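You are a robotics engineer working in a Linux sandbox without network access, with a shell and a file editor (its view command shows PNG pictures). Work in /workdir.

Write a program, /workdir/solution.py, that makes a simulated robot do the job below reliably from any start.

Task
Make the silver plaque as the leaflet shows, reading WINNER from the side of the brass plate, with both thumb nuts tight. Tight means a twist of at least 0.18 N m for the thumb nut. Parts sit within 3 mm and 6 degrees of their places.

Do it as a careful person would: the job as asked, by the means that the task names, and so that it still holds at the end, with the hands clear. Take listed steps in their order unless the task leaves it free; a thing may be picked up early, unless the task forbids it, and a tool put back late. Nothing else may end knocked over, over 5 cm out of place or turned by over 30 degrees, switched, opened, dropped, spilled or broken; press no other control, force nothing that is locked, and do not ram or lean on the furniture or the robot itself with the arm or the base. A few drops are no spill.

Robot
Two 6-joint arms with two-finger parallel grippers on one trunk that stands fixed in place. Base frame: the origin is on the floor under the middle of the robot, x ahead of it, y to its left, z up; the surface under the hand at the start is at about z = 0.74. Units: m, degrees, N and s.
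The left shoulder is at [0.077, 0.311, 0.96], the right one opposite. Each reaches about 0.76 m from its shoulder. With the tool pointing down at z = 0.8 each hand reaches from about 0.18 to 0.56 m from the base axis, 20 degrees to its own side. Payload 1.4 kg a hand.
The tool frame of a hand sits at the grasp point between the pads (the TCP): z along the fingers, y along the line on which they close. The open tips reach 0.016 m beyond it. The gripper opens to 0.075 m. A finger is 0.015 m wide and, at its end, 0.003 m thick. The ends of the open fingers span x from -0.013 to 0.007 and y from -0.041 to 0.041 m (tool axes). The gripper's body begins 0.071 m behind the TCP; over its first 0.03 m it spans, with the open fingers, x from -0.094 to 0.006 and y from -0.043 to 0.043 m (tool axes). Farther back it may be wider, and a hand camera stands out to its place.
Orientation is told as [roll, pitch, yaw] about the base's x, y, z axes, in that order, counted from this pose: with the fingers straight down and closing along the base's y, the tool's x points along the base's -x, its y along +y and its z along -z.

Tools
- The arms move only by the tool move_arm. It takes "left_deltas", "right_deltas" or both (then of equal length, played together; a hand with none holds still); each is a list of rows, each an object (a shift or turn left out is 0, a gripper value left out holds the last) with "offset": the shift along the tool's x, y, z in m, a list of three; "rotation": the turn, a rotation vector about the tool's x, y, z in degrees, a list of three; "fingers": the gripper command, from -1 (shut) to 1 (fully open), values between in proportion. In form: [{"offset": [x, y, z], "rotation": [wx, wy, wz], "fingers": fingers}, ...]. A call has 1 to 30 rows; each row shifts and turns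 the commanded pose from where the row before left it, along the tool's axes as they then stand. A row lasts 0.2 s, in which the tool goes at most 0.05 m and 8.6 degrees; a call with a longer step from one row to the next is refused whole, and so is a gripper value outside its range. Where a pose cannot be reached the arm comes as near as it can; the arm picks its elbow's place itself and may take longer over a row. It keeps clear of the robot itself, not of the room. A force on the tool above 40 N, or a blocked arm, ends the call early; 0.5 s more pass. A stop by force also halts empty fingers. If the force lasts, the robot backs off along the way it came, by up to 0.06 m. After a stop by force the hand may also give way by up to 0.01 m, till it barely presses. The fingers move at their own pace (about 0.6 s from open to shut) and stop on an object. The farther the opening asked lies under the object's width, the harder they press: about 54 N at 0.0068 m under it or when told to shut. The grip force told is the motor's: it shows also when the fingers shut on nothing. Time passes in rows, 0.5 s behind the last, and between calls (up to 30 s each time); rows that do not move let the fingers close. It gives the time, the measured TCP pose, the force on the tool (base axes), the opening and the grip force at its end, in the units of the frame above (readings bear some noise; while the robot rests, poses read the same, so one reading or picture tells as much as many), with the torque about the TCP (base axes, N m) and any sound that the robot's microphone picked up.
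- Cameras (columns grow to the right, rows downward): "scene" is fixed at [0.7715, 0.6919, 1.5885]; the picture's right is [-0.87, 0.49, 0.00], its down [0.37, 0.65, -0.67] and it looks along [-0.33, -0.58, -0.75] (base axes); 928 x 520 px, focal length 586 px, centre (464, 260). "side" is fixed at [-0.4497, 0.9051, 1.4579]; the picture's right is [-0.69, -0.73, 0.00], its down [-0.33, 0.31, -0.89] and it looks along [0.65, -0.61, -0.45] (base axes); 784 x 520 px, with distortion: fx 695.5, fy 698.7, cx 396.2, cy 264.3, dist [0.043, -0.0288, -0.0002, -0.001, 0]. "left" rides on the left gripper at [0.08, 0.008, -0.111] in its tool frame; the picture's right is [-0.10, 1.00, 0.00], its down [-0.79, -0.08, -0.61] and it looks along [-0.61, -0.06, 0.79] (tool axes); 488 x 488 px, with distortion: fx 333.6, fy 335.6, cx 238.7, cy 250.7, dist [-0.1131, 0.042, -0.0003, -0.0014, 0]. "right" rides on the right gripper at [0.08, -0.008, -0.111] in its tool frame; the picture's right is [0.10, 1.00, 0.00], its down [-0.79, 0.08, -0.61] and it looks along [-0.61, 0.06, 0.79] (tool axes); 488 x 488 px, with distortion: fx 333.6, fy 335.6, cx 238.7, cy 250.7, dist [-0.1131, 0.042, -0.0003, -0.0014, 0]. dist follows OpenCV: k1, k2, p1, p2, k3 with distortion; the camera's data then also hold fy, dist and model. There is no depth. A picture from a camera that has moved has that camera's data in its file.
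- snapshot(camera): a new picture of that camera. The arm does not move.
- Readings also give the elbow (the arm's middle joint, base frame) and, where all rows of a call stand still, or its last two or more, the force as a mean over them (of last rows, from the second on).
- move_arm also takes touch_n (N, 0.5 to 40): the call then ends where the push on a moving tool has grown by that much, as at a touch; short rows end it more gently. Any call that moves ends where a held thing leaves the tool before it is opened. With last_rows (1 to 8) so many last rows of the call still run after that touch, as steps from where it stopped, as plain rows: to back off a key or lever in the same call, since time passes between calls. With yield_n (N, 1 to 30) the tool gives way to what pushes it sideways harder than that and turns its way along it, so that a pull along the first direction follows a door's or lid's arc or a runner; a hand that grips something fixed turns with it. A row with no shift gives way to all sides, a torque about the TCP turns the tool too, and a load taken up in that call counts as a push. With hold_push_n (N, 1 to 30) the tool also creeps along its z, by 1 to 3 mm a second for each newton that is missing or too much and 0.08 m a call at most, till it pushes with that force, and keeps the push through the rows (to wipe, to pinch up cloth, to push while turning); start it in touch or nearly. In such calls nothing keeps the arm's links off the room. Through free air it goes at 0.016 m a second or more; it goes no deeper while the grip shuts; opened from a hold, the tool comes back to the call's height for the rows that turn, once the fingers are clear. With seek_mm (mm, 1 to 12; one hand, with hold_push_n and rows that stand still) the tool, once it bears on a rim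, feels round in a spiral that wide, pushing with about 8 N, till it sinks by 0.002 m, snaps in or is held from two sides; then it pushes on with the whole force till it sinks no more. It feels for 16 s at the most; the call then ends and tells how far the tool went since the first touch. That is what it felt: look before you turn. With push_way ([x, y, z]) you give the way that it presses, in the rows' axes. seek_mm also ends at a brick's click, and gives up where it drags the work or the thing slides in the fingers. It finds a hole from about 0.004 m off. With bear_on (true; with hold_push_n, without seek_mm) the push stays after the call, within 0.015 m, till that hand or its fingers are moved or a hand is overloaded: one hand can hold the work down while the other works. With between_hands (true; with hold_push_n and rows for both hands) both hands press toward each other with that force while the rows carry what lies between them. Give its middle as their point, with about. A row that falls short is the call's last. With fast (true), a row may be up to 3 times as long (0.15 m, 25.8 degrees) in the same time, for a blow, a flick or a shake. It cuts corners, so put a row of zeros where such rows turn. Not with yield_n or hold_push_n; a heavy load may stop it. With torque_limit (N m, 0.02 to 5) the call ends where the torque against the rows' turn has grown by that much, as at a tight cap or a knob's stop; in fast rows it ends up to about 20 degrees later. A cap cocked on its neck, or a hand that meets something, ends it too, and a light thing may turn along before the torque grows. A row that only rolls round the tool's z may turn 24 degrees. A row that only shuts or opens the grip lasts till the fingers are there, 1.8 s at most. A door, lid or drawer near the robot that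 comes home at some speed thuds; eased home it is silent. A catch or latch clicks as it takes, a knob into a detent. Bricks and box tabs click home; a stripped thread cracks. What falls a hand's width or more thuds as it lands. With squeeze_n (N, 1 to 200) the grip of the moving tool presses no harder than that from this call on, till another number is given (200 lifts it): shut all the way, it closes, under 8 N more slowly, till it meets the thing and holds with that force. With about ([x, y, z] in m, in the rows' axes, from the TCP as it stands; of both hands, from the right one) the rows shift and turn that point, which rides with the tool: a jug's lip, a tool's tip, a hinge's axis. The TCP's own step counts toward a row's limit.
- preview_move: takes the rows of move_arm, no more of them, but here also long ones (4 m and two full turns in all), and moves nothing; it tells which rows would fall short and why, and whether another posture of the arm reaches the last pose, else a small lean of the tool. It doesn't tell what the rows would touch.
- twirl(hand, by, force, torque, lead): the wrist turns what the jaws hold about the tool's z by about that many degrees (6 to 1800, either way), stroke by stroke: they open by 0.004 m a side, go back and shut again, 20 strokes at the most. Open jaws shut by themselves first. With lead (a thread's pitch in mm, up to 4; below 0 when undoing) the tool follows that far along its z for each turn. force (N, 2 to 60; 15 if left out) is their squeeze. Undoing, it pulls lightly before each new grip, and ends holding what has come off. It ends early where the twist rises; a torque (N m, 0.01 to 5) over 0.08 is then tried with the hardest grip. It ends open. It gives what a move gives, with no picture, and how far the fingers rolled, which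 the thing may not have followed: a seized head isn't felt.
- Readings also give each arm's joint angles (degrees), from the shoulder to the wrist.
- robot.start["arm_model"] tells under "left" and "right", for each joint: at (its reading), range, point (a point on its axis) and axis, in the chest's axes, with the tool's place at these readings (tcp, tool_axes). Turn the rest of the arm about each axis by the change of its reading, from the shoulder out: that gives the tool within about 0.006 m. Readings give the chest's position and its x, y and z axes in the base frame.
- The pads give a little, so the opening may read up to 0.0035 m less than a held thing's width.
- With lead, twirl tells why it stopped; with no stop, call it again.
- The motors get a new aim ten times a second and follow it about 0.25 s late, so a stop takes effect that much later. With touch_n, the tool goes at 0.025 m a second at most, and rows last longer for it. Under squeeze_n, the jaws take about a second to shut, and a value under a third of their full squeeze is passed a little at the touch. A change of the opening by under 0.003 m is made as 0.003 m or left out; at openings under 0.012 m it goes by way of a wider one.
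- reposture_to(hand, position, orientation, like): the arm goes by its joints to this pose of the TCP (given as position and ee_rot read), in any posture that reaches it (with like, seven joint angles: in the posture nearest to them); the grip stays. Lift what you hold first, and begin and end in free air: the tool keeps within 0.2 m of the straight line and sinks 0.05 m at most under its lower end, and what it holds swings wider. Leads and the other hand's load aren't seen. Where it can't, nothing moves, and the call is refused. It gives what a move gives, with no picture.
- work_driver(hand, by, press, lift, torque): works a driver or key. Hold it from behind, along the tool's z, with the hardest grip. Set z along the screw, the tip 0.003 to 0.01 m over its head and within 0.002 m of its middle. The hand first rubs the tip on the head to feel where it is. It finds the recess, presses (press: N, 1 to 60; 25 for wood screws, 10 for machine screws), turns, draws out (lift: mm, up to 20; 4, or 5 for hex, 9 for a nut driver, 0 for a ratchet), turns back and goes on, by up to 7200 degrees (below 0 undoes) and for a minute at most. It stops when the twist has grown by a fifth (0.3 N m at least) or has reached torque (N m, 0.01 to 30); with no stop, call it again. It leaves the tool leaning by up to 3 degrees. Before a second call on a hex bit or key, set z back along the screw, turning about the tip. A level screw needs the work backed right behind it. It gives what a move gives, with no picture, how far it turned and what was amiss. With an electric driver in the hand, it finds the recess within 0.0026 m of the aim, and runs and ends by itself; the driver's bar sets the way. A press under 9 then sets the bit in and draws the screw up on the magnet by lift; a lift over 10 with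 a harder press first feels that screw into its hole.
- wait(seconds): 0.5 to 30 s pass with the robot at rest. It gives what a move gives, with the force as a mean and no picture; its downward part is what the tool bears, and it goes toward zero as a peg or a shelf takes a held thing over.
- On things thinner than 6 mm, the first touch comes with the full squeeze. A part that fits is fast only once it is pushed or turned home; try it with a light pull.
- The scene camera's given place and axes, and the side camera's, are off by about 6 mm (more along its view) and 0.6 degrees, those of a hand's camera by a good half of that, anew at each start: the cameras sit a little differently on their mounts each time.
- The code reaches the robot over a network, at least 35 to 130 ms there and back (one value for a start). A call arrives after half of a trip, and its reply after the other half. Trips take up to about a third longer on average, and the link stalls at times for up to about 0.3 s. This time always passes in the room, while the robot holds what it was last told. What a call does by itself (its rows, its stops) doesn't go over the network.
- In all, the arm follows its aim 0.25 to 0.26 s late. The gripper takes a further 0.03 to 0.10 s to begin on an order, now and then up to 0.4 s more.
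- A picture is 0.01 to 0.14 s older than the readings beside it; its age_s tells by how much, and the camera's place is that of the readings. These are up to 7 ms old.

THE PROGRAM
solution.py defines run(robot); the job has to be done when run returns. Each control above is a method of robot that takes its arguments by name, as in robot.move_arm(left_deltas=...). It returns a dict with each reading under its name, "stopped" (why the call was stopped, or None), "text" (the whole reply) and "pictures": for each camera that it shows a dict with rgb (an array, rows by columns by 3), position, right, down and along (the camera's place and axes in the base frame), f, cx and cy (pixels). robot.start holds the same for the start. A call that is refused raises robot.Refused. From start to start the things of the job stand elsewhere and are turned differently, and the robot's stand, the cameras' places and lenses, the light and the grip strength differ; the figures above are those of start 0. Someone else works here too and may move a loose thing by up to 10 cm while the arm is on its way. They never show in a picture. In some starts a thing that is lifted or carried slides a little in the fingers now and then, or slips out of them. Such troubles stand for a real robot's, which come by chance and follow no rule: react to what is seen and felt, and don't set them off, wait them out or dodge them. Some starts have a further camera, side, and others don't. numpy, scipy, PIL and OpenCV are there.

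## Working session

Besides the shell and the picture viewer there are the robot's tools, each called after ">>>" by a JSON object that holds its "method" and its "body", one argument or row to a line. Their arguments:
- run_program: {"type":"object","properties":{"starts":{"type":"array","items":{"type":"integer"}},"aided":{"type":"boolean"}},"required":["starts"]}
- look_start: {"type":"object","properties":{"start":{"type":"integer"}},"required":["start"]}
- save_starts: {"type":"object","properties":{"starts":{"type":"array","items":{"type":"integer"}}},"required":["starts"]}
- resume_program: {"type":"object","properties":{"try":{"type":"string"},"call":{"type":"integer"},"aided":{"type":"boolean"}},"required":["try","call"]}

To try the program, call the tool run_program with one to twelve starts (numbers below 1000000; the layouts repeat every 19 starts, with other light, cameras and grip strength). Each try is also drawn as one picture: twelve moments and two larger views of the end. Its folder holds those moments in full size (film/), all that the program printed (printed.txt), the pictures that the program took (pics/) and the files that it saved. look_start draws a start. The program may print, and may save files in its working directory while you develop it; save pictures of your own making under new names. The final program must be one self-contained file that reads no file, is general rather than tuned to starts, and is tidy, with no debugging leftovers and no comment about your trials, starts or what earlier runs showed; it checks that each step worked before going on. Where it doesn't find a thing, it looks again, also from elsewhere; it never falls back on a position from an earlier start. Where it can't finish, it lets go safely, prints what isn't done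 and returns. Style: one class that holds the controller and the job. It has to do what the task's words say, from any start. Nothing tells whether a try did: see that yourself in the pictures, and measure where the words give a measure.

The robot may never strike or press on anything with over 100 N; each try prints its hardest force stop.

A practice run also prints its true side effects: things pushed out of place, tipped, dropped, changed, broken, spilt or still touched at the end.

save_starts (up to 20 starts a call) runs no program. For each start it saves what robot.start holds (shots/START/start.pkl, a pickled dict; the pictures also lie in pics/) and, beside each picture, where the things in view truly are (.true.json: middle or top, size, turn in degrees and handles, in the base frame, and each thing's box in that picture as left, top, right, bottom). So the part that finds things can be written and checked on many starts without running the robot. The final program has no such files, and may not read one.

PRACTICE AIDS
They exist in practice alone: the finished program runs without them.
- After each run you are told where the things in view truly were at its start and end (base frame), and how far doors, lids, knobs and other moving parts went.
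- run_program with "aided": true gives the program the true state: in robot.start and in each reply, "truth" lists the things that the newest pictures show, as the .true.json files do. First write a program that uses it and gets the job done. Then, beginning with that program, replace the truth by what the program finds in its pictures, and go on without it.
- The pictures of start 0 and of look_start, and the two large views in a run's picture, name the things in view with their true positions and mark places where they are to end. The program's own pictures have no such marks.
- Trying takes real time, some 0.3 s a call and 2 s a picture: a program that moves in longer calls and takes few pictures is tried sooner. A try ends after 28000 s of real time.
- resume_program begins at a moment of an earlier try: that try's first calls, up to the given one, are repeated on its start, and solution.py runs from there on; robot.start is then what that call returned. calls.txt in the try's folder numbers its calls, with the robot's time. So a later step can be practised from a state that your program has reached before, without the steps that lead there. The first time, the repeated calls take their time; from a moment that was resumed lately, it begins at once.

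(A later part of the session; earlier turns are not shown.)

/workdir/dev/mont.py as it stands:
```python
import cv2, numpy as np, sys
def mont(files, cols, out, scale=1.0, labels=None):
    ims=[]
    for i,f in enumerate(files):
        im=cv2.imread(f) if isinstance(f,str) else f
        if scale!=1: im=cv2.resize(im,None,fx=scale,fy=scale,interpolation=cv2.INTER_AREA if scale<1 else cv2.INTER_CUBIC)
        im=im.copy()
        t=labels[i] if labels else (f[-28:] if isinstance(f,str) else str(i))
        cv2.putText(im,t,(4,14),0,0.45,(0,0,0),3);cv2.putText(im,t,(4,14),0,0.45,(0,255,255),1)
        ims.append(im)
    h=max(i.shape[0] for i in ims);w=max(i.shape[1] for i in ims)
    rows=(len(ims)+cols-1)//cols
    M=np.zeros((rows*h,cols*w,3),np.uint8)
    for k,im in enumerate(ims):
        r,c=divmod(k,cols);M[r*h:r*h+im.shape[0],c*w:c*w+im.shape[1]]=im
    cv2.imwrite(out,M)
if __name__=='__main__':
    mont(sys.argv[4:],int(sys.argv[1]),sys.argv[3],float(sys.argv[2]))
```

View /workdir/tmp/a.png

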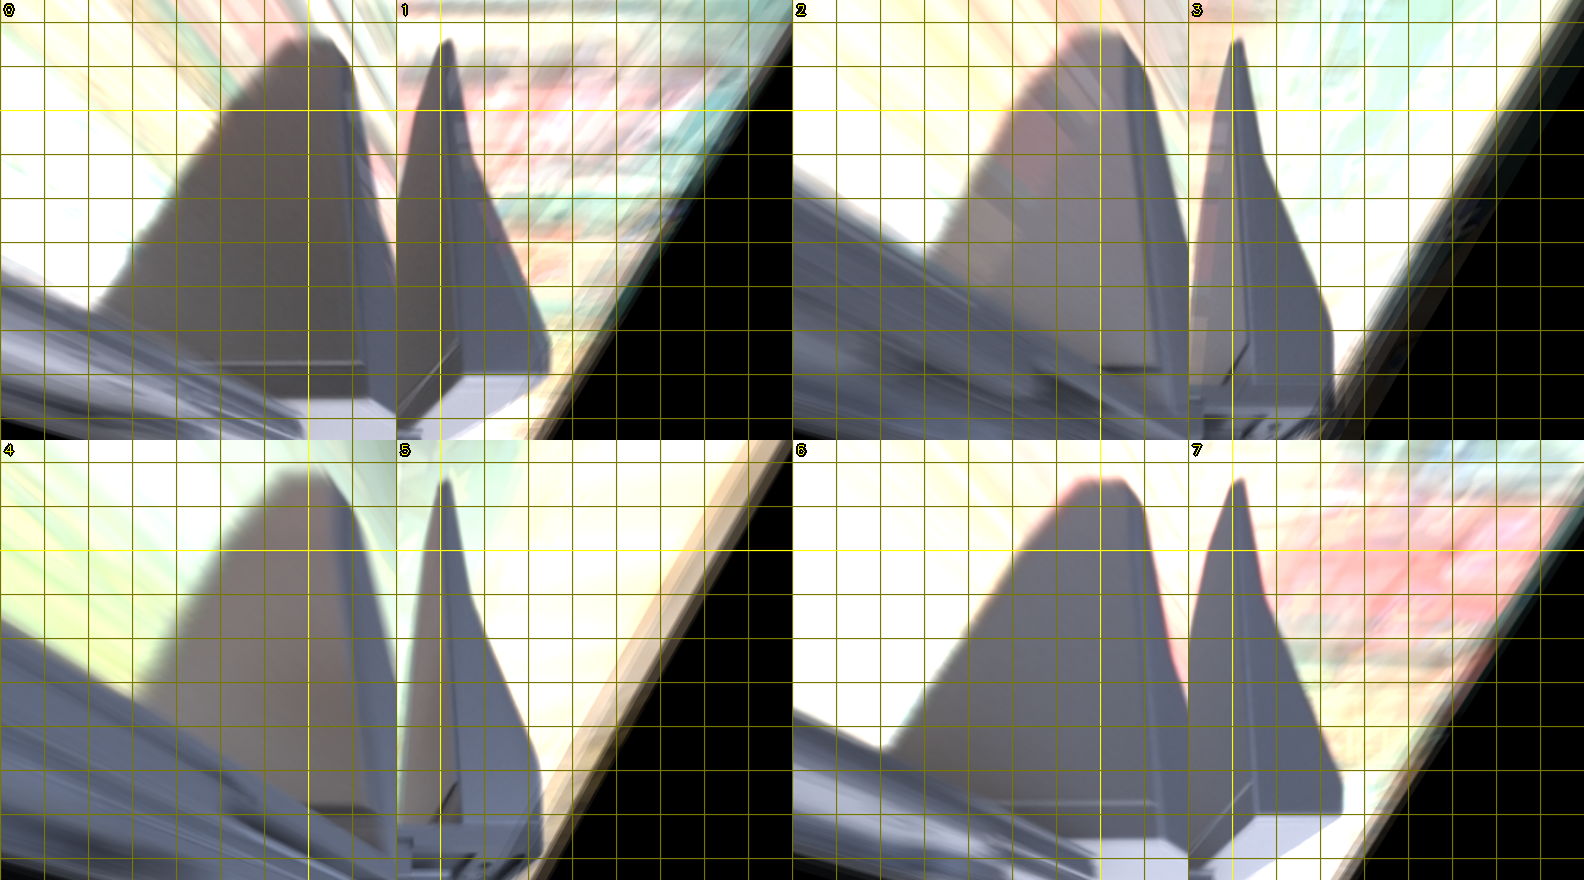

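```bash
mkdir -p /workdir/src; cd /workdir/src; cat > a_head.py <<'E'
"""Builds the silver WINNER plaque.

The hand cameras track the parts by their edges. One Kalman filter holds the
poses of all parts together with the errors of both arms, so that the arms are
calibrated as they work. The base is lifted onto the strip rest, where the
hands reach it from straight above, and is carried home when it is finished.

Shapes are written in millimetres and degrees; poses are 4x4 matrices in metres.
A part's x runs the way that the plaque is read, its y up the letters.
"""
from itertools import product
from types import SimpleNamespace

import cv2
import numpy as np
from scipy.spatial import ConvexHull

MM, DEG = 1e-3, np.pi / 180
HANDS = ('left', 'right')
JOINTS = [0, 1, 3, 4, 5, 6]
DOWN = np.diag([-1.0, 1, -1, 1])
TABLE = 0.74
OPEN = 75
STUD, PITCH, STRIP = 168, 35, 8
RED, SILVER, BLUE, INK, BRASS, WOOD, ANY = range(7)


def shift(x=0, y=0, z=0):
    """A translation by millimetres."""
    pose = np.eye(4)
    pose[:3, 3] = x * MM, y * MM, z * MM
    return pose


def step(six):
    """The pose of a translation (m) and a rotation vector (rad)."""
    pose = np.eye(4)
    pose[:3, :3] = cv2.Rodrigues(np.array(six[3:], float))[0]
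    pose[:3, 3] = six[:3]
    return pose


def turn(axis, degrees):
    """A rotation about 'x', 'y' or 'z'."""
    return step(np.eye(6)[3 + 'xyz'.index(axis)] * degrees * DEG)


def inv(pose):
    return np.linalg.inv(pose)


def gap(start, end):
    """The six numbers for which start @ step(six) is end."""
    pose = inv(start) @ end
    return np.r_[pose[:3, 3], cv2.Rodrigues(pose[:3, :3].copy())[0].ravel()]


def adjoint(pose):
    """Maps a small step of a frame to that of a frame fixed to it at pose."""
    matrix = np.zeros((6, 6))
    matrix[:3, :3] = matrix[3:, 3:] = pose[:3, :3].T
    matrix[:3, 3:] = pose[:3, :3].T @ np.cross(np.eye(3), pose[:3, 3]).T
    return matrix


def spread(millimetres, degrees):
    """Standard deviations of a pose; each argument is one number or three."""
    return np.r_[np.ones(3) * millimetres * MM, np.ones(3) * degrees * DEG]


def carry(pose, points):
    return points @ np.swapaxes(pose[..., :3, :3], -1, -2) + pose[..., None, :3, 3]


def unit(vectors):
    return vectors / (np.linalg.norm(vectors, axis=-1, keepdims=True) + 1e-12)


def wrap(angle):
    return (angle + np.pi) % (2 * np.pi) - np.pi


def lookup(image, pixels):
    """The image's values at an array of pixel positions."""
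    pixels = np.asarray(pixels, np.float32)
    rows = pixels.reshape(-1, pixels.shape[-2], 2)
    values = cv2.remap(image, rows, None, cv2.INTER_LINEAR, borderMode=cv2.BORDER_REPLICATE)
    return values.reshape(pixels.shape[:-1] + image.shape[2:])


def oblong(length, width, x=0, y=0, radius=0):
    corners = np.array([[1, -1], [1, 1], [-1, 1], [-1, -1]]) * [length / 2 - radius, width / 2 - radius]
    if radius:
        angles = (np.arange(4)[:, None] + np.linspace(-1, 0, 4)) * np.pi / 2
        corners = corners[:, None] + radius * np.stack([np.cos(angles), np.sin(angles)], -1)
    return corners.reshape(-1, 2) + [x, y]


def circle(radius, x=0, sides=16):
    """A polygon whose sides touch the circle."""
    angles = np.arange(sides) * 2 * np.pi / sides
    return radius / np.cos(np.pi / sides) * np.c_[np.cos(angles), np.sin(angles)] + [x, 0]


def edge(start, end, colour, spacing=3, seen=(0, 0, 0), unseen=(0, 0, 0), radius=0):
    """Samples of a straight edge that has the colour on its left.

    A row holds point, direction, the normal of a face that has to be seen, that of
    one that has to be unseen, the radius to which the edge is rounded, and colour.
    """
    start, end = np.array(start, float), np.array(end, float)
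    count = max(1, round(np.linalg.norm(end - start) / spacing))
    return np.array([[*(start + (end - start) * (k + 0.5) / count) * MM, *unit(end - start),
                      *seen, *unseen, radius * MM, colour] for k in range(count)])


def rim(outline, z, colour, spacing=3, hole=False, facing=1, radius=0):
    """Samples round a level face; a rounded rim shows only against what is behind it."""
    points = np.c_[outline, np.full(len(outline), z)][::-facing if hole else facing]
    return np.vstack([
        edge(a, b, colour, spacing, (0, 0, facing), np.cross(unit(b - a), (0, 0, bool(radius))), radius)
        for a, b in zip(points, np.roll(points, -1, 0))])


def barrel(x, radius, bottom, top, colour):
    """Samples of both outlines of an upright cylinder."""
    ends = [(x, 0, bottom), (x, 0, top)]
    return np.vstack([edge(*ends[::way], colour, 2, radius=radius) for way in (1, -1)])


def solid(corners):
    """The convex hull of the corners, as ten planes with outward normals."""
    planes = np.unique(ConvexHull(np.array(corners) * MM).equations.round(6), axis=0)
    return np.vstack([planes, np.tile([0, 0, 0, -1.0], (10 - len(planes), 1))])


def prism(outline, bottom, top):
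    return solid([(x, y, z) for x, y in outline for z in (bottom, top)])


def model(edges=(), solids=(), **more):
    return SimpleNamespace(edges=np.vstack([np.zeros((0, 14)), *edges]),
                           solids=np.array(solids).reshape(-1, 10, 4), **more)

E
cat > b_shapes.py <<'E'

STROKES = {
    'W': [[(-9, 10), (-4.5, -10), (0, 4), (4.5, -10), (9, 10)]],
    'I': [[(0, -10), (0, 10)], [(-4, 10), (4, 10)], [(-4, -10), (4, -10)]],
    'N': [[(-7, -10), (-7, 10), (7, -10), (7, 10)]],
    'E': [[(7, 10), (-7, 10), (-7, -10), (7, -10)], [(-7, 0), (4, 0)]],
    'R': [[(-7, -10), (-7, 10), (3, 10), (7, 7), (7, 3), (3, 0), (-7, 0)], [(0, 0), (7, -10)]],
    'T': [[(-8, 10), (8, 10)], [(0, 10), (0, -10)]],
    'L': [[(-7, 10), (-7, -10), (7, -10)]],
    'star': [],
}
TILE_GRID = np.array(list(product(np.linspace(-12, 12, 21), np.linspace(-14, 14, 25), [20]))) * MM
# Height, rear edge, front edge and thickness of a finger, from its tip to its root.
FINGER = np.array([(16, -7.5, 3, 2.5), (7, -14, 7, 4.2), (-12, -25, 8.5, 7.5), (-51, -49, 11.5, 24),
                   (-71, -55, 12, 24)])
PALM = [(oblong(106, 112, -41), -111, -69), (oblong(84, 84, -44.5), -200, -111), (oblong(34, 40, 88), -135, -103)]


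def tile_model(kind):
    """A blue tile with a raised sign, and the sign's pattern on TILE_GRID."""
    image = np.zeros((400, 400), np.uint8)
    for stroke in STROKES[kind]:
        cv2.polylines(image, [np.int32(np.round(np.array(stroke) * 10 + 200))], False, 1, 42)
    if kind == 'star':
        points = circle(1, sides=12)[:, ::-1] * np.tile([[10.6], [5]], (6, 1))
        cv2.fillPoly(image, [np.int32(np.round(points * 10 + 200))], 1)
    edges = [rim(oblong(26, 30), 16, BLUE, 2.5)]
    for contour in cv2.findContours(image, cv2.RETR_LIST, cv2.CHAIN_APPROX_NONE)[0]:
        outline = cv2.approxPolyDP(contour, 1.5, True)[::-1, 0] / 10 - 20
        edges.append(rim(outline, 20, INK, 2.5))
    pattern = lookup(cv2.GaussianBlur(np.float32(image), (0, 0), 7), TILE_GRID[:, :2] / MM * 10 + 200)
    return model(edges, [prism(oblong(26, 30), 0, 16), prism(oblong(21, 24), 16, 20)],
                 pattern=unit(pattern - pattern.mean()), middle=np.array([0, 0, 9 * MM]))


def strip_model(length, width, colour, windows):
    edges = [rim(oblong(length, width, radius=5), STRIP, colour, 7)]
    edges += [rim(circle(4.35, x), STRIP, colour, hole=True) for x in (-STUD, STUD)]
    edges += [rim(oblong(27, 31, (k - 3.5) * PITCH), STRIP, colour, 7, hole=True) for k in range(windows)]
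    return model(edges, [prism(oblong(length, width), 0, STRIP)], width=width)


def base_model():
    """The origin lies on the wood, midway between the studs."""
    edges = [rim(oblong(386, 96, y=-15), -2, WOOD, 7, radius=2), rim(oblong(115, 22, y=-48), 0.5, BRASS, 5)]
    edges += [barrel(x, 4, 2, 28, BRASS) for x in (-STUD, STUD)]
    solids = [prism(oblong(390, 100, y=-15), -20, 0)] + [prism(circle(4, x, 8), 0, 32) for x in (-STUD, STUD)]
    return model(edges, solids)


def nut_model():
    edges = [rim(circle(13.7, sides=24), 22, ANY), rim(circle(4.2), 22, ANY, hole=True),
             rim(circle(13.7, sides=24), 10, ANY, facing=-1), rim(circle(9), 0, ANY, facing=-1),
             rim(circle(4.2), 0, ANY, hole=True, facing=-1),
             rim(circle(13.7, sides=24), 10, ANY), rim(circle(9), 0, ANY),
             rim(circle(13.7, sides=24), 22, ANY, facing=-1),
             barrel(0, 13.7, 11, 21, ANY), barrel(0, 9, 1, 9, ANY)]
    return model(edges, [prism(circle(12.8, sides=8), 10, 22), prism(circle(8.4, sides=8), 0, 10)],
                 middle=np.array([0, 0, 14 * MM]))


def finger_corners(side, sections, grow=0):
    return [(x, side * y, z) for z, rear, front, thick in sections
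            for x in (rear - grow, front + grow) for y in (-grow, thick + grow)]


def jaws_model():
    """The outlines of the open fingers as the hand's own camera sees them."""
    edges = []
    for side in (-1, 1):
        line = [(-39, 0, -35), (-25, 0, -12), (-14, 0, 7), (-7.5, 0, 16), (3, 0, 16),
                (3, 2.5, 16), (6, 4.2, 7), (6, 7.5, -12), (6, 17, -35)]
        line = (np.array(line) + [0, OPEN / 2, 0]) * [1, side, 1]
        edges += [edge(a, b, ANY, 2) for a, b in zip(line, line[1:])]
    return model(edges)


MODELS = {kind: tile_model(kind) for kind in STROKES}
MODELS.update(
    nut=nut_model(), base=base_model(), jaws=jaws_model(), camera=model(),
    backing=strip_model(376, 58, RED, 0), window=strip_model(368, 50, SILVER, 8),
    rest=model(solids=[prism(oblong(306, 150), 0, 12)]),
    mat=model(solids=[prism(oblong(720, 560, y=175), -9, 0), prism(oblong(1800, 800, y=280), -40, -9)]),
    leaflet=model(solids=[solid([(x, y, z) for x in (-212, 212) for y, z in ((252, 0), (445, 268), (460, 0))])]),
    palm=model(solids=[prism(*part) for part in PALM[:2]]))
MODELS.update({f'finger {side}': model(solids=[solid(finger_corners(side, FINGER[k:k + 2])) for k in range(4)])
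               for side in (-1, 1)})

E
cat > c_core.py <<'E'

class PlaqueMaker:
    """The controller and the job."""

    def __init__(self, robot):
        self.robot = robot
        self.state = robot.start
        self.random = np.random.default_rng(0)
        self.errors, self.cov = np.zeros(0), np.zeros((0, 0))
        self.arms, self.things = {}, {}
        for hand in HANDS:
            self.model_arm(hand)

    # ------------------------------------------------------------------ arms

    def model_arm(self, hand):
        """Sets up an arm's geometry, its unknown errors and what rides on its hand."""
        start = self.robot.start
        data = start['arm_model'][hand]
        chest, home = np.eye(4), np.eye(4)
        chest[:3] = np.array([*start['chest axes'], start['chest position']]).T
        home[:3] = np.array([*data['tool_axes'], data['tcp']]).T
        home = step(gap(np.eye(4), chest @ home))
        sigma = np.r_[np.full(6, 2.5 * DEG), np.array([0, 0.1, 0.15, 0.7, 1, 0.5]) * DEG, np.full(6, 0.08 * DEG),
                      spread(8, 0.7), SLACK]
        arm = self.arms[hand] = SimpleNamespace(
            home=home, zero=np.array(data['at'])[JOINTS] * DEG, limits=np.array(data['range'])[JOINTS] * DEG,
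            points=carry(chest, np.array(data['point'])[JOINTS]),
            axes=unit(np.array(data['axis'])[JOINTS] @ chest[:3, :3].T),
            slots=self.allot(sigma), push=np.zeros(6), side=1 if hand == 'left' else -1)
        tool, axes, points = self.chain(hand, np.array([0, 0, 0, 0, 90 * DEG, 0]))
        wrist = np.r_[points[5, :2], points[4, 2]]
        upper, fore = points[2] - points[1], points[3] - points[2]
        arm.shape = SimpleNamespace(
            foot=np.r_[points[0, :2], points[1, 2]], shoulder=points[1, 0] - points[0, 0],
            upper=np.hypot(*upper[::2]), fore=np.hypot(*fore[::2]), bend=np.arctan2(*fore[::2]),
            link=wrist[2] - points[3, 2], wrist=inv(tool) @ np.r_[wrist, 1])
        arm.q = arm.looked = self.read_joints(hand)
        arm.aim = arm.q.copy()
        picture = start['pictures'][hand]
        camera = np.eye(4)
        camera[:3] = np.array([picture[key] for key in ('right', 'down', 'along', 'position')]).T
        mount = step(gap(self.read_pose(hand), camera))
        self.add(f'{hand} camera', 'camera', hand, mount, spread(3.5, 0.4))
        for kind in ('palm', 'jaws', 'finger -1', 'finger 1'):
            self.add(f'{hand} {kind}', kind, hand, np.eye(4), np.zeros(6))
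        self.take_readings(hand)

    def read_pose(self, hand):
        roll, pitch, yaw = self.state[f'{hand}_ee_rot']
        pose = turn('z', yaw) @ turn('y', pitch) @ turn('x', roll) @ DOWN
        pose[:3, 3] = self.state[f'{hand}_position']
        return pose

    def read_joints(self, hand):
        """The joint readings, refined by the finer reading of the tool's pose."""
        q = np.array(self.state[f'{hand}_joint angles'])[JOINTS] * DEG
        return self.solve(lambda angles: self.nominal(hand, angles), self.read_pose(hand), q)[0]

    def take_readings(self, hand):
        arm = self.arms[hand]
        arm.q = self.read_joints(hand)
        arm.push = np.tanh((arm.aim - arm.q) / (0.1 * DEG))
        arm.opening = self.state[f'{hand}_gripper_width'] / MM
        arm.tool = None
        for side in (-1, 1):
            self.things[f'{hand} finger {side}'].local = shift(y=side * arm.opening / 2)

    def chain(self, hand, q):
        """The tool's pose and the joints' axes and points at these angles."""
        arm = self.arms[hand]
        pose, axes, points = np.eye(4), np.zeros((6, 3)), np.zeros((6, 3))
        for k in range(6):
            axes[k] = pose[:3, :3] @ arm.axes[k]
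            points[k] = pose[:3, :3] @ arm.points[k] + pose[:3, 3]
            joint = np.eye(4)
            joint[:3, :3] = cv2.Rodrigues(arm.axes[k] * (q[k] - arm.zero[k]))[0]
            joint[:3, 3] = arm.points[k] - joint[:3, :3] @ arm.points[k]
            pose = pose @ joint
        return pose @ arm.home, axes, points

    def nominal(self, hand, q):
        """The tool's pose as the robot reckons it, and its Jacobian in the tool's axes."""
        pose, axes, points = self.chain(hand, q)
        return pose, np.c_[np.cross(axes, pose[:3, 3] - points) @ pose[:3, :3], axes @ pose[:3, :3]].T

    def actual(self, hand, q, push=0):
        """The tool's true pose, with its Jacobian by the arm's errors.

        These are, six of each: the joints' offsets, their sag under the arm's weight,
        their backlash, the misplacement of the arm's foot, and a slack that fades.
        """
        arm = self.arms[hand]
        offset, sag, backlash, foot, slack = self.errors[arm.slots].reshape(5, 6)
        pose, axes, points = self.chain(hand, q)
        centres = np.array([(points[1] + points[2]) / 2, (points[2] + points[3]) / 2, points[3], points[4],
                            (pose @ [-0.04, 0, -0.1, 1])[:3]])
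        weights = np.triu(np.ones((6, 5)), -1) * [15, 10, 4.5, 4, 7.5]
        levers = weights @ centres - weights.sum(1)[:, None] * points
        load = axes[:, 1] * levers[:, 0] - axes[:, 0] * levers[:, 1]
        pose, jacobian = self.nominal(hand, q + offset + sag * load + backlash * push)
        stand = step(np.r_[arm.shape.foot, 0, 0, 0])
        reach = inv(stand) @ pose
        return (stand @ step(foot) @ reach @ step(slack),
                np.c_[jacobian, jacobian * load, jacobian * push, adjoint(reach), np.eye(6)])

    @staticmethod
    def solve(forward, target, q):
        """The angles near q at which forward gives the target, and what is left of the gap."""
        scale = np.array([1, 1, 1, 0.3, 0.3, 0.3])
        for _ in range(20):
            pose, jacobian = forward(q)
            error, jacobian = gap(pose, target) * scale, jacobian[:, :6] * scale[:, None]
            if np.abs(error).max() < 2e-5:
                break
            change = np.linalg.solve(jacobian.T @ jacobian + 2e-5 * np.eye(6), jacobian.T @ error)
            q = q + change * min(1, 0.3 / np.abs(change).max())
        return q, np.linalg.norm(error)

    def postures(self, hand, poses):
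        """Rough angles for an array of true tool poses, and a cost that is infinite out of reach."""
        arm = self.arms[hand]
        shape = arm.shape
        offset, _, _, foot, _ = self.errors[arm.slots].reshape(5, 6)
        poses = inv(step(np.r_[shape.foot, 0, 0, 0]) @ step(foot)) @ poses
        wrist = (poses @ shape.wrist)[..., :3]
        bearing = np.arctan2(wrist[..., 1], wrist[..., 0])
        cos, sin = np.cos(bearing)[..., None], np.sin(bearing)[..., None]
        ahead = poses[..., 0, :3] * cos + poses[..., 1, :3] * sin
        across = poses[..., 1, :3] * cos - poses[..., 0, :3] * sin
        pitch = np.arctan2(ahead[..., 2], poses[..., 2, 2]) % (2 * np.pi)
        out = np.hypot(wrist[..., 0], wrist[..., 1]) - shape.shoulder - shape.link * np.sin(pitch)
        up = wrist[..., 2] - shape.link * np.cos(pitch)
        span = np.hypot(out, up)
        elbow = np.arccos(np.clip((span ** 2 - shape.upper ** 2 - shape.fore ** 2)
                                  / (2 * shape.upper * shape.fore), -1, 1))
        shoulder = np.arctan2(out, up) - np.arctan2(shape.fore * np.sin(elbow),
                                                    shape.upper + shape.fore * np.cos(elbow))
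        q = np.stack([-bearing, shoulder, elbow - shape.bend, pitch - shoulder - elbow + shape.bend,
                      np.arccos(np.clip(across[..., 2], -1, 1)), np.arctan2(-across[..., 0], across[..., 1])], -1)
        q = q - offset
        room = np.minimum(q - arm.limits[:, 0], arm.limits[:, 1] - q).min(-1) / DEG
        spare = (shape.upper + shape.fore - span) / MM
        cost = np.exp(-np.maximum(room, 0) / 8) + 2 * np.exp(-np.maximum(spare, 0) / 18) \
            + 0.5 * (q[..., 4] - np.pi / 2) ** 2
        return q, np.where((room > 4) & (spare > 5) & (span > 0.16) & (out > 0.08), cost, np.inf)

    def angles(self, hand, pose, push=0):
        """The joint readings at which the tool truly has this pose, or the nearest that can be had."""
        arm = self.arms[hand]
        q = self.postures(hand, pose)[0]
        q[2] = max(q[2], 5 * DEG - arm.shape.bend)
        q = self.solve(lambda angles: self.actual(hand, angles, push), pose, q)[0]
        return self.bounded(hand, q)

    def bounded(self, hand, q):
        arm = self.arms[hand]
        lower = arm.limits[:, 0] + 0.5 * DEG
        lower[2] = 8 * DEG - arm.shape.bend
        return np.clip(q, lower, arm.limits[:, 1] - 0.5 * DEG)

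    # ------------------------------------------------------------- estimator

    def allot(self, sigma):
        """Room in the filter for further unknowns."""
        size = len(self.errors)
        self.errors = np.pad(self.errors, (0, len(sigma)))
        self.cov = np.pad(self.cov, (0, len(sigma))) + np.diag(np.pad(sigma, (size, 0)) ** 2)
        return slice(size, size + len(sigma))

    def add(self, name, kind, parent, local, sigma):
        self.things[name] = SimpleNamespace(kind=kind, model=MODELS[kind], parent=parent, local=local,
                                            slots=self.allot(sigma), missed=0)

    def attach(self, name, parent, sigma, local=None):
        """Lets a thing ride on a new parent, forgetting what tied it to the rest."""
        thing = self.things[name]
        thing.local = inv(self.where(parent)) @ self.where(name) if local is None else local
        thing.parent, thing.missed = parent, 0
        self.cov[thing.slots, :] = self.cov[:, thing.slots] = 0
        self.loosen(name, sigma)

    def loosen(self, name, sigma):
        slots = self.things[name].slots
        self.cov[slots, slots] += np.diag(sigma ** 2)

    def tool(self, hand):
        arm = self.arms[hand]
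        if arm.tool is None:
            arm.tool = self.actual(hand, arm.q, arm.push)
        return arm.tool

    def where(self, name):
        """The pose of a thing or of a hand's tool in the base frame."""
        if name is None:
            return np.eye(4)
        if name in HANDS:
            return self.tool(name)[0]
        return self.where(self.things[name].parent) @ self.things[name].local

    def sensitivity(self, name):
        """How a pose changes, in its own axes, with the filter's unknowns."""
        jacobian = np.zeros((6, len(self.errors)))
        if name in HANDS:
            jacobian[:, self.arms[name].slots] = self.tool(name)[1]
        elif name is not None:
            thing = self.things[name]
            jacobian = adjoint(thing.local) @ self.sensitivity(thing.parent)
            jacobian[:, thing.slots] += np.eye(6)
        return jacobian

    def relative(self, origin, name):
        """A thing's pose in another's frame, with its Jacobian."""
        pose = inv(self.where(origin)) @ self.where(name)
        return pose, self.sensitivity(name) - adjoint(pose) @ self.sensitivity(origin)

    def update(self, jacobian, information, pull):
        """Takes in a measurement of a pose, given in information form."""
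        shared = self.cov @ jacobian.T
        gain = shared @ np.linalg.inv(np.eye(6) + information @ jacobian @ shared)
        self.cov -= gain @ information @ shared.T
        self.cov = (self.cov + self.cov.T) / 2
        change = gain @ pull
        for arm in self.arms.values():
            self.errors[arm.slots] += change[arm.slots]
            arm.tool = None
        for thing in self.things.values():
            thing.local = thing.local @ step(change[thing.slots])

    def fade_slack(self, hand):
        """What was learnt about an arm's slack holds only near where it was learnt."""
        arm = self.arms[hand]
        keep = np.exp(-np.sqrt(np.abs(arm.q - arm.looked).max() / (25 * DEG)))
        slots = slice(arm.slots.stop - 6, arm.slots.stop)
        self.errors[slots] *= keep
        self.cov[slots, :] *= keep
        self.cov[:, slots] *= keep
        self.cov[slots, slots] += np.diag(SLACK ** 2) * (1 - keep ** 2)
        arm.looked, arm.tool = arm.q, None

    def root(self, name):
        """The hand that a thing rides on, if any."""
        while name in self.things:
            name = self.things[name].parent
        return name

    def planes(self, names, origin=None):
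        """The solids of these things, as planes in the frame of origin."""
        frame = self.where(origin)
        return np.concatenate([np.zeros((0, 10, 4))] + [
            self.things[name].model.solids @ (inv(self.where(name)) @ frame) for name in names])

E
cat > d_vision.py <<'E'
    # ---------------------------------------------------------- edge fitting

    @staticmethod
    def make_view(hand, picture):
        """A picture with one image for each colour that edges are sought in."""
        rgb = np.float32(picture['rgb'])
        r, g, b = np.moveaxis(rgb, 2, 0)
        layers = [r - np.maximum(g, b), rgb.min(2), b - (r + g) / 2, r, g - b - np.abs(r - g) / 2, r - g, rgb]
        lens = np.array([[picture['f'], 0, picture['cx']], [0, picture['fy'], picture['cy']], [0, 0, 1]])
        return SimpleNamespace(hand=hand, camera=f'{hand} camera', rgb=rgb, lens=lens, soft={},
                               dist=np.array(picture['dist'], float), size=np.array(rgb.shape[1::-1]),
                               layers=[np.ascontiguousarray(np.maximum(layer, 0)) for layer in layers])

    @staticmethod
    def project(view, points):
        x, y = np.moveaxis(points[..., :2] / np.maximum(points[..., 2:], 1e-3), -1, 0)
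        k1, k2, p1, p2 = view.dist[:4]
        square = np.minimum(x * x + y * y, 2)
        gain = 1 + k1 * square + k2 * square ** 2
        bent = np.stack([x * gain + 2 * p1 * x * y + p2 * (square + 2 * x * x),
                         y * gain + 2 * p2 * x * y + p1 * (square + 2 * y * y)], -1)
        return bent * np.diag(view.lens)[:2] + view.lens[:2, 2]

    def back_project(self, view, pixels, height):
        """The points at this height in the base frame that the pixels show."""
        rays = cv2.undistortPoints(np.array(pixels, float).reshape(-1, 1, 2), view.lens, view.dist)[:, 0]
        camera = self.where(view.camera)
        rays = np.c_[rays, np.ones(len(rays))] @ camera[:3, :3].T
        return camera[:3, 3] + rays * (height - camera[2, 3]) / np.minimum(rays[:, 2:], -0.02)

    @staticmethod
    def hidden(points, planes, margin=0.0, skin=3 * MM):
        """Which points the solids hide from the origin; a margin makes the solids larger."""
        if not len(planes) or not len(points):
            return np.zeros(len(points), bool)
        slope = np.einsum('nk,hpk->nhp', points, planes[..., :3]) + 1e-12
        crossing = (margin - planes[..., 3]) / slope
        enter = np.where(slope < 0, crossing, 0).max(2)
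        leave = np.where(slope > 0, crossing, np.inf).min(2)
        return (enter < np.minimum(leave, 1 - skin / np.linalg.norm(points, axis=1, keepdims=True))).any(1)

    def blockers(self, view, name=None):
        """The solids of the hands, and those of all else but the named thing, in the camera's frame."""
        hands = [other for other, thing in self.things.items() if thing.kind in ('palm', 'finger -1', 'finger 1')]
        others = [other for other in self.things if other != name and other not in hands]
        return self.planes(hands, view.camera), self.planes(others, view.camera)

    def trace(self, view, edges, pose):
        """Edge samples in the camera's frame, their pixels, and their outward normals in the picture."""
        points, along = carry(pose, edges[:, :3]), edges[:, 3:6] @ pose[:3, :3].T
        points = points + unit(np.cross(points, along)) * edges[:, 12:13]
        pixels = self.project(view, points)
        tangents = unit(self.project(view, points + 0.1 * MM * along) - pixels)
        return points, pixels, tangents[:, ::-1] * [-1, 1]

    @staticmethod
    def slopes(view, pose, points, normals):
        """How far the pixels go along the normals for a step of the pose."""
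        depth = points[:, 2:]
        pull = np.c_[normals, -(normals * points[:, :2]).sum(1, keepdims=True) / depth] * view.lens[0, 0] / depth
        return np.c_[pull @ pose[:3, :3], np.cross(points - pose[:3, 3], pull) @ pose[:3, :3]]

    def visible(self, view, shape, pose, blockers):
        """The edge samples that the picture should show."""
        edges = shape.edges
        points, pixels, _ = self.trace(view, edges, pose)
        sight = unit(points) @ pose[:3, :3]
        seen, unseen = edges[:, 6:9], edges[:, 9:12]
        shown = (points[:, 2] > 0.03) & (pixels > 5).all(1) & (pixels < view.size - 6).all(1)
        shown &= (sight * seen).sum(1) <= -0.2 * np.abs(seen).max(1)
        shown &= (sight * unseen).sum(1) >= 0.1 * np.abs(unseen).max(1)
        for planes, margin in ((shape.solids @ inv(pose), -0.6 * MM), (blockers[0], 0.3 * MM), (blockers[1], 0)):
            shown[shown] = ~self.hidden(points[shown], planes, margin)
        return edges[shown]

    @staticmethod
    def contrast(colour, inside, outside):
        """How much two values differ, as a share of their level, in the way that an edge should."""
        if colour == ANY:
            return np.linalg.norm(inside - outside, axis=-1) / (np.maximum(inside, outside).max(-1) + 30)
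        return (inside - outside) / (np.maximum(inside, outside) + 12)

    def hunt(self, view, edges, pose, cov):
        """The pose that suits the picture best among ever closer random tries."""
        root = np.linalg.cholesky(cov + 1e-14 * np.eye(6))
        edges = edges[::len(edges) // 100 + 1]
        best, scale = np.zeros(6), 1.25
        for _ in range(5):
            now = pose @ step(root @ best)
            points, pixels, normals = self.trace(view, edges, now)
            moves = np.stack([self.slopes(view, now, points, np.tile(axis, (len(edges), 1))) @ root
                              for axis in np.eye(2)], 1)
            blur = scale * np.sqrt((moves ** 2).sum((1, 2)).mean())
            if blur < 1.5:
                break
            tries = self.random.normal(size=(int(np.clip(8 * blur ** 2, 300, 9000)), 6)) * scale
            tries[0] = 0
            spots = np.float32(pixels + (tries @ moves.reshape(-1, 6).T).reshape(len(tries), -1, 2))
            reach = int(np.clip(blur / 6, 2, 5))
            score = -0.004 * len(edges) * ((best + tries) ** 2).sum(1)
            for colour in np.unique(edges[:, 13]).astype(int):
                if (colour, reach) not in view.soft:
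                    view.soft[colour, reach] = cv2.GaussianBlur(view.layers[colour], (0, 0), reach / 2)
                chosen = edges[:, 13] == colour
                sides = [lookup(view.soft[colour, reach], spots[:, chosen] + way * reach * normals[chosen])
                         for way in (-1, 1)]
                score += np.minimum(self.contrast(colour, *sides), 0.35 if colour == ANY else 0.7).sum(1)
            best, scale = best + tries[score.argmax()], scale * 0.4
        return pose @ step(root @ best)

    def seek_edges(self, view, edges, pose, radius):
        """Where the picture has each edge within a radius of pixels, and whether it has it at all."""
        _, pixels, normals = self.trace(view, edges, pose)
        offsets = np.arange(-radius - 2.5, radius + 2.6, 0.5)
        lines = pixels[:, None] + normals[:, None] * offsets[:, None]
        offsets, found = offsets[5:-5], np.zeros(len(edges), bool)
        for colour in np.unique(edges[:, 13]).astype(int):
            chosen = np.flatnonzero(edges[:, 13] == colour)
            along = (normals[chosen, ::-1] * [0.7, -0.7])[:, None]
            profile = sum(lookup(view.layers[colour], lines[chosen] + k * along) for k in (-1, 0, 1)) / 3
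            drop = profile[:, :-2] - profile[:, 2:]
            drop = np.linalg.norm(drop, axis=-1) if colour == ANY else np.maximum(drop, 0)
            wide = self.contrast(colour, profile[:, 1:-9], profile[:, 9:-1])
            peak = (drop[:, 4:-4] * np.clip(wide, 0, 0.5) * np.exp(-0.7 * (offsets / radius) ** 2)).argmax(1)
            rows = np.arange(len(chosen))
            near = drop[rows[:, None], peak[:, None] + np.arange(9)]
            weights = np.maximum(near - 0.3 * near[:, 4:5], 0)
            place = offsets[peak] + weights @ np.linspace(-2, 2, 9) / (weights.sum(1) + 1e-9)
            pixels[chosen] += normals[chosen] * (place - EDGE_BLOOM[colour])[:, None]
            found[chosen] = (near[:, 4] > 3) & (wide[rows, peak] > (0.1 if colour == ANY else 0.25))
        return pixels, normals, found

    def fit(self, view, shape, expected, cov, blockers):
        """Fits a model to the picture; None if too little of it is in sight."""
        edges = self.visible(view, shape, expected, blockers)
        if len(edges) < 14:
            return None
        pose = self.hunt(view, edges, expected, cov)
        prior = np.linalg.inv(cov + np.diag(spread(0.02, 0.005) ** 2))
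        edges = self.visible(view, shape, pose, blockers)
        if len(edges) < 14:
            return None
        for radius in (4, 3, 2, 2):
            targets, normals, found = self.seek_edges(view, edges, pose, radius)
            for _ in range(3):
                points, pixels, _ = self.trace(view, edges, pose)
                misses = ((pixels - targets) * normals).sum(1)
                slopes = self.slopes(view, pose, points, normals)
                weights = found / (1 + (misses / (0.3 * radius)) ** 2) / (0.3 ** 2 * max(1, found.sum() / 30))
                information, gradient = slopes.T * weights @ slopes, slopes.T * weights @ misses
                moved = gap(expected, pose)
                pose = pose @ step(-np.linalg.solve(information + prior, gradient + prior @ moved))
        good = found & (np.abs(misses) < 1)
        return SimpleNamespace(pose=pose, information=information, pull=information @ moved - gradient,
                               share=good.mean(), count=good.sum(), strain=moved @ prior @ moved,
                               edges=edges, targets=targets, normals=normals, misses=misses, found=found)

    def track(self, view, name, doubt=None):
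        """Corrects the filter by a thing's look: True if seen, False if missing, None if out of sight."""
        thing = self.things[name]
        expected, jacobian = self.relative(view.camera, name)
        blockers = self.blockers(view, name)
        if thing.kind == 'jaws':
            blockers = blockers[0][:0], blockers[1][:0]
        cov = jacobian @ self.cov @ jacobian.T + (0 if doubt is None else np.diag(doubt ** 2))
        result = self.last = self.fit(view, thing.model, expected, cov, blockers)
        if result is None:
            return None
        if result.share < (0.5 if doubt is None else 0.6) or result.count < 12 or result.strain > 35:
            return False
        if doubt is not None:
            thing.local = thing.local @ inv(expected) @ result.pose
            self.loosen(name, doubt)
            return self.track(view, name)
        self.update(jacobian, result.information, result.pull)
        return True

E
sed -i 's/^MODELS = {kind: tile_model/SLACK = spread(0.5, 0.12)\nEDGE_BLOOM = np.array([0.2, 0.27, 0, 0.2, 0, 0, 0])\nMODELS = {kind: tile_model/' b_shapes.py
cat > ../dev/build.sh <<'E'
cd /workdir/src; cat [a-z]_*.py > ../dev/core.py
E
sh ../dev/build.sh; cd ..; cat > tmp/t.py <<'E'
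import sys,pickle,time; sys.path.insert(0,'dev')
from core import *
np.set_printoptions(precision=3,suppress=True,linewidth=170)
st=pickle.load(open('shots/0/start.pkl','rb'))
m=PlaqueMaker(SimpleNamespace(start=st))
print(m.arms['left'].shape)
rng=np.random.default_rng(0)
for h in HANDS:
  for k in range(3):
    q=np.array([0,40,70,50,90,0])*DEG+rng.uniform(-.5,.5,6)
    T=m.nominal(h,q)[0];qq,c=m.postures(h,T);t=time.time();q3=m.angles(h,T);print((qq-q)/DEG,c,(q3-q)/DEG,time.time()-t)
E
timeout 60 python tmp/t.py
```

```text
namespace(foot=array([0.06, 0.3 , 0.96]), shoulder=np.float64(0.020002493112226995), upper=np.float64(0.26396054283478604), fore=np.float64(0.25226237490447706), bend=np.float64(-0.24012348487980859), link=np.float64(0.07397242285189876), wrist=array([-0.044, -0.   , -0.166,  1.   ]))
[ -0.022   0.009  -0.031   0.018 -35.907  -0.007] 0.8120698956651861 [-0.    -0.003  0.007 -0.004 -0.    -0.   ] 0.0024666786193847656
[ -0.022  -0.001   0.002  -0.003 -36.193   0.001] 0.2951667238231099 [ 0. -0.  0. -0.  0. -0.] 0.0022766590118408203
[ -0.022   0.001  -0.006   0.003 -41.626  -0.002] 0.07908109920647477 [-0.    -0.     0.001 -0.001 -0.    -0.   ] 0.0023050308227539062
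[ 22.934  -0.02    0.036  -0.014   0.001 -16.87 ] 0.8098237877508131 [-0.    -0.     0.001 -0.    -0.    -0.   ] 0.0029642581939697266
[-13.24   -0.017   0.018   0.002   0.001 -17.245] 0.2892130835963824 [-0. -0.  0. -0.  0. -0.] 0.0018506050109863281
[-21.612  -0.023   0.036  -0.011   0.001  21.741] 0.5580753218378597 [ 0.    -0.001  0.002 -0.001 -0.    -0.   ] 0.0023124217987060547
```

```bash
cd /workdir; python - <<'E'
import re
p='src/c_core.py';s=open(p).read()
s=s.replace("link=wrist[2] - points[3, 2], wrist=inv(tool) @ np.r_[wrist, 1])","link=wrist[2] - points[3, 2], wrist=inv(tool) @ np.r_[wrist, 1], sense=np.sign(axes.sum(1)))")
s=s.replace("""        q = np.stack([-bearing, shoulder, elbow - shape.bend, pitch - shoulder - elbow + shape.bend,
                      np.arccos(np.clip(across[..., 2], -1, 1)), np.arctan2(-across[..., 0], across[..., 1])], -1)
        q = q - offset
""","""        q = np.stack([bearing, shoulder, elbow - shape.bend, pitch - shoulder - elbow + shape.bend,
                      -np.arcsin(np.clip(across[..., 2], -1, 1)), np.arctan2(-across[..., 0], across[..., 1])], -1)
        q = q * shape.sense + UPRIGHT - offset
""")
s=s.replace("self.chain(hand, np.array([0, 0, 0, 0, 90 * DEG, 0]))","self.chain(hand, UPRIGHT)")
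open(p,'w').write(s)
p='src/a_head.py';s=open(p).read()
s=s.replace("DOWN = np.diag","UPRIGHT = np.array([0, 0, 0, 0, 90 * DEG, 0])\nDOWN = np.diag")
open(p,'w').write(s)
E
sh dev/build.sh; timeout 60 python tmp/t.py; python -c "
import sys,pickle; sys.path.insert(0,'dev')
from core import *
m=PlaqueMaker(SimpleNamespace(start=pickle.load(open('shots/0/start.pkl','rb'))))
for h in HANDS: print(m.chain(h,UPRIGHT)[1].round(2).tolist())"
```

```text
namespace(foot=array([0.06, 0.3 , 0.96]), shoulder=np.float64(0.020002493112226995), upper=np.float64(0.26396054283478604), fore=np.float64(0.25226237490447706), bend=np.float64(-0.24012348487980859), link=np.float64(0.07397242285189876), wrist=array([-0.044, -0.   , -0.166,  1.   ]), sense=array([-1.,  1.,  1.,  1., -1., -1.]))
[ -0.022   0.009  -0.031   0.018   0.009 -47.292] 0.8120698956651861 [ 0.     0.    -0.001  0.001  0.     0.   ] 0.002307415008544922
[-0.022 -0.001  0.002 -0.003 -0.001 56.981] 0.29516672382310993 [ 0.  0. -0.  0. -0.  0.] 0.0025131702423095703
[-0.022  0.001 -0.006  0.003  0.008 -4.75 ] 0.07908109920647477 [ 0.  0. -0.  0.  0.  0.] 0.001340627670288086
[  0.017  -0.02    0.036  -0.014   0.001 -16.87 ] 0.809823787750813 [ 0.    -0.009  0.017 -0.006  0.     0.   ] 0.0012938976287841797
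[  0.017  -0.017   0.018   0.002   0.001 -17.245] 0.2892130835963824 [ 0.     0.     0.001 -0.001 -0.     0.   ] 0.001298666000366211
[ 0.017 -0.023  0.036 -0.011  0.001 21.741] 0.5580753218378597 [ 0.     0.    -0.001  0.     0.     0.   ] 0.0016596317291259766
[[0.0, 0.0, -1.0], [-0.0, 1.0, 0.0], [-0.0, 1.0, 0.0], [-0.0, 1.0, 0.0], [-1.0, -0.0, -0.0], [0.0, -0.0, -1.0]]
[[0.0, 0.0, 1.0], [-0.0, 1.0, 0.0], [-0.0, 1.0, -0.0], [-0.0, 1.0, 0.0], [1.0, 0.0, -0.0], [0.0, -0.0, 1.0]]
```

```bash
cd /workdir; sed -i 's/np.arctan2(-across\[..., 0\], across\[..., 1\])/np.arctan2(across[..., 0], across[..., 1])/' src/c_core.py; sh dev/build.sh; timeout 60 python tmp/t.py | tail -4
cat > dev/off.py <<'E'
"""offline replay helpers"""
import sys,pickle,time,json,glob; sys.path.insert(0,'/workdir/dev')
from core import *
from mont import mont
np.set_printoptions(precision=2,suppress=True,linewidth=190)
def loadpic(f):
    p=json.load(open(f[:-4]+'.json'));p['rgb']=cv2.imread(f)[:,:,::-1].copy();return p
def frames(run):
    L=pickle.load(open(f'/workdir/runs/{run}/log.pkl','rb'));out=[]
    files=[f for f in sorted(glob.glob(f'/workdir/runs/{run}/pics/*.png')) if '/000_' not in f]
    S=[l for l in L if l['kind']=='snapshot']
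    for l,f in zip(S,files):
        h=l['kw']['camera']
        if h in HANDS: out.append((h,l['state'],l['cmd'][h],l.get('pic') or loadpic(f)))
    return out
def setstate(m,h,state,cmd):
    m.state=state;T=np.eye(4);T[:3,3]=cmd[0];T[:3,:3]=cmd[1]
    m.arms[h].aim=m.solve(lambda a:m.nominal(h,a),T,m.read_joints(h))[0];m.take_readings(h);m.fade_slack(h)
def draw(im,r,col=(0,255,0),k=1):
    if r is None: return
    for u,e,f in zip(r.targets,r.misses,r.found): cv2.circle(im,tuple(np.round((u+.5)*k-.5).astype(int)),1,col if f and abs(e)<1 else (255,0,255),-1)
def bench(m,xb,yc):
    m.add('bench','camera',None,shift((xb-.157)*1e3,yc*1e3,749)@turn('z',-90),spread([3,3,.1],[.02,.02,.3]))
    for n,y,z,s in(('rest',0,0,1),('mat',0,0,1),('leaflet',0,0,1),('window',-45,12,1),('backing',43,12,1),('base',172,20,1)):
        m.add(n,n,'bench',shift(0,y,z),spread([2,2,.2],[.1,.03,.5]))
E
cat > tmp/t2.py <<'E'
import sys; sys.path.insert(0,'dev')
from off import *
st=pickle.load(open('shots/10/start.pkl','rb'))
m=PlaqueMaker(SimpleNamespace(start=st));bench(m,.572,.165)
F=frames('004_start10');ims=[];R={}
for rnd in range(2):
  if rnd: m.cov=P0.copy()
  else: P0=m.cov.copy()
  for i,(h,state,cmd,pic) in enumerate(F):
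    if rnd==0 and i%36>7: continue
    t=time.time();setstate(m,h,state,cmd);v=m.make_view(h,pic);im=pic['rgb'][...,::-1].copy();o=[]
    for n in (h+' jaws','backing','window','base'):
        if 'jaws' in n and m.arms[h].opening<74.5: continue
        ok=m.track(v,n);r=m.last;draw(im,r)
        if r is not None:
            o.append(f'{n} {ok} {r.share:.2f}/{r.count}/{r.strain:.0f}')
            if rnd and ok:R.setdefault(m.things[n].kind,[]).append((h,r))
    if rnd==0 or i%6==0: print(i,h,o,round(time.time()-t,2))
    if rnd: ims.append(im)
for h in HANDS: e=m.errors[m.arms[h].slots].reshape(5,6);print(e[:3]/DEG,e[3,:3]/MM,e[3,3:]/DEG,m.things[h+' camera'].local[:3,3]/MM)
for n in ('backing','window','base'): print(n,m.things[n].local[:3,3]/MM)
mont(ims[1::6],4,'tmp/a.png',0.8);pickle.dump(R,open('tmp/R.pkl','wb'))
E
timeout 200 python tmp/t2.py
```

```text
[-0.022  0.001 -0.006  0.003  0.008 -0.002] 0.07908109920647477 [-0. -0. -0.  0.  0.  0.] 0.0008924007415771484
[ 0.017 -0.02   0.036 -0.014  0.001  0.004] 0.809823787750813 [ 0. -0.  0. -0. -0. -0.] 0.0008440017700195312
[ 0.017 -0.017  0.018  0.002  0.001  0.004] 0.2892130835963824 [ 0. -0.  0. -0.  0.  0.] 0.0008406639099121094
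[ 0.017 -0.023  0.036 -0.011  0.001  0.004] 0.5580753218378597 [ 0. -0.  0. -0.  0. -0.] 0.0008590221405029297
0 left ['left jaws True 0.87/109/2', 'backing True 1.00/93/2', 'window True 1.00/169/0', 'base True 0.91/91/4'] 0.24
1 left ['left jaws True 0.83/104/2', 'backing True 0.98/86/2', 'window True 0.92/246/11', 'base True 0.96/87/18'] 0.07
2 left ['left jaws True 0.84/106/0', 'backing True 1.00/94/21', 'window True 1.00/126/1', 'base True 1.00/82/23'] 0.05
3 left ['left jaws True 0.85/107/0', 'backing True 1.00/100/3', 'window True 0.99/160/1', 'base True 0.89/72/28'] 0.05
4 left ['left jaws True 0.81/102/0', 'backing True 0.99/113/1', 'window True 1.00/218/1', 'base True 1.00/27/6'] 0.06
5 left ['left jaws True 0.87/110/0', 'backing True 1.00/138/8', 'window True 1.00/207/4', 'base True 0.96/76/18'] 0.06
6 left ['backing True 1.00/74/9', 'window True 1.00/122/3', 'base True 1.00/31/9'] 0.04
7 left ['backing True 0.99/115/2', 'window True 1.00/246/2', 'base True 0.92/114/6'] 0.05
36 right ['right jaws True 0.83/104/2', 'backing True 0.82/103/1', 'window False 0.99/284/45', 'base True 1.00/47/10'] 0.15
37 right ['right jaws True 0.83/105/2', 'backing True 0.90/124/7', 'window True 0.90/203/6', 'base True 0.99/96/5'] 0.06
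38 right ['right jaws True 0.79/100/0', 'backing True 1.00/107/18', 'window True 1.00/169/2', 'base True 0.95/106/3'] 0.06
39 right ['right jaws True 0.82/103/0', 'backing True 1.00/107/27', 'window True 1.00/162/8', 'base True 0.98/111/7'] 0.06
40 right ['right jaws True 0.81/102/0', 'backing True 0.96/124/1', 'window True 1.00/181/24', 'base True 0.86/83/11'] 0.06
41 right ['right jaws True 0.77/97/0', 'backing True 0.89/138/1', 'window True 1.00/268/9', 'base True 0.83/75/8'] 0.06
42 right ['backing True 0.94/82/2', 'window True 1.00/174/3', 'base True 0.93/88/14'] 0.05
43 right ['backing True 0.99/92/1', 'window True 0.99/165/2', 'base True 0.99/109/7'] 0.05
0 left ['left jaws True 0.87/110/1', 'backing True 1.00/91/0', 'window True 1.00/170/1', 'base True 0.94/95/1'] 0.2
6 left ['backing True 0.99/72/15', 'window True 1.00/122/1', 'base True 1.00/31/10'] 0.04
12 left ['left jaws True 0.79/99/0', 'backing True 0.90/138/4', 'window True 0.99/167/2', 'base True 0.97/158/7'] 0.06
18 left ['backing True 0.87/105/2', 'window True 0.93/267/2', 'base True 1.00/76/2'] 0.05
24 left ['left jaws True 0.84/106/0', 'backing True 1.00/56/4', 'window True 0.99/198/7', 'base True 0.94/47/1'] 0.06
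30 left ['backing True 1.00/91/2', 'window True 0.99/165/1', 'base True 0.97/32/8'] 0.05
36 right ['right jaws True 0.84/106/0', 'backing True 0.88/110/0', 'window True 1.00/285/5', 'base True 1.00/45/2'] 0.15
42 right ['backing True 0.95/81/2', 'window True 1.00/125/3', 'base True 0.91/86/7'] 0.05
48 right ['right jaws True 0.81/102/1', 'backing True 0.93/148/1', 'window True 0.89/187/0', 'base True 0.95/104/2'] 0.06
54 right ['backing True 1.00/72/1', 'window True 1.00/159/8', 'base True 0.97/83/5'] 0.04
60 right ['right jaws True 0.79/100/0', 'backing True 1.00/108/2', 'window True 1.00/285/2', 'base True 1.00/44/1'] 0.05
66 right ['backing True 0.90/110/4', 'window True 1.00/120/1', 'base True 0.89/65/6'] 0.04
[[-0.5  -0.43  0.86  1.46 -1.97  2.57]
 [ 0.    0.04 -0.12  0.96  0.86  0.04]
 [-0.14 -0.05 -0.   -0.04 -0.05 -0.09]] [ 7.45  3.08 -2.19] [ 0.38 -0.19  0.04] [  82.17    8.4  -114.79]
[[ 0.28  0.14  0.02 -1.69  2.17  0.11]
 [ 0.    0.05 -0.06  0.52  1.69  0.07]
 [-0.16 -0.03 -0.   -0.03 -0.02 -0.03]] [-9.54  3.69 -1.45] [-0.08 -0.9   0.02] [  80.88   -6.66 -109.93]
backing [-0.14 42.47 10.7 ]
window [ -0.16 -45.52  11.29]
base [ -0.22 171.54  22.  ]
```

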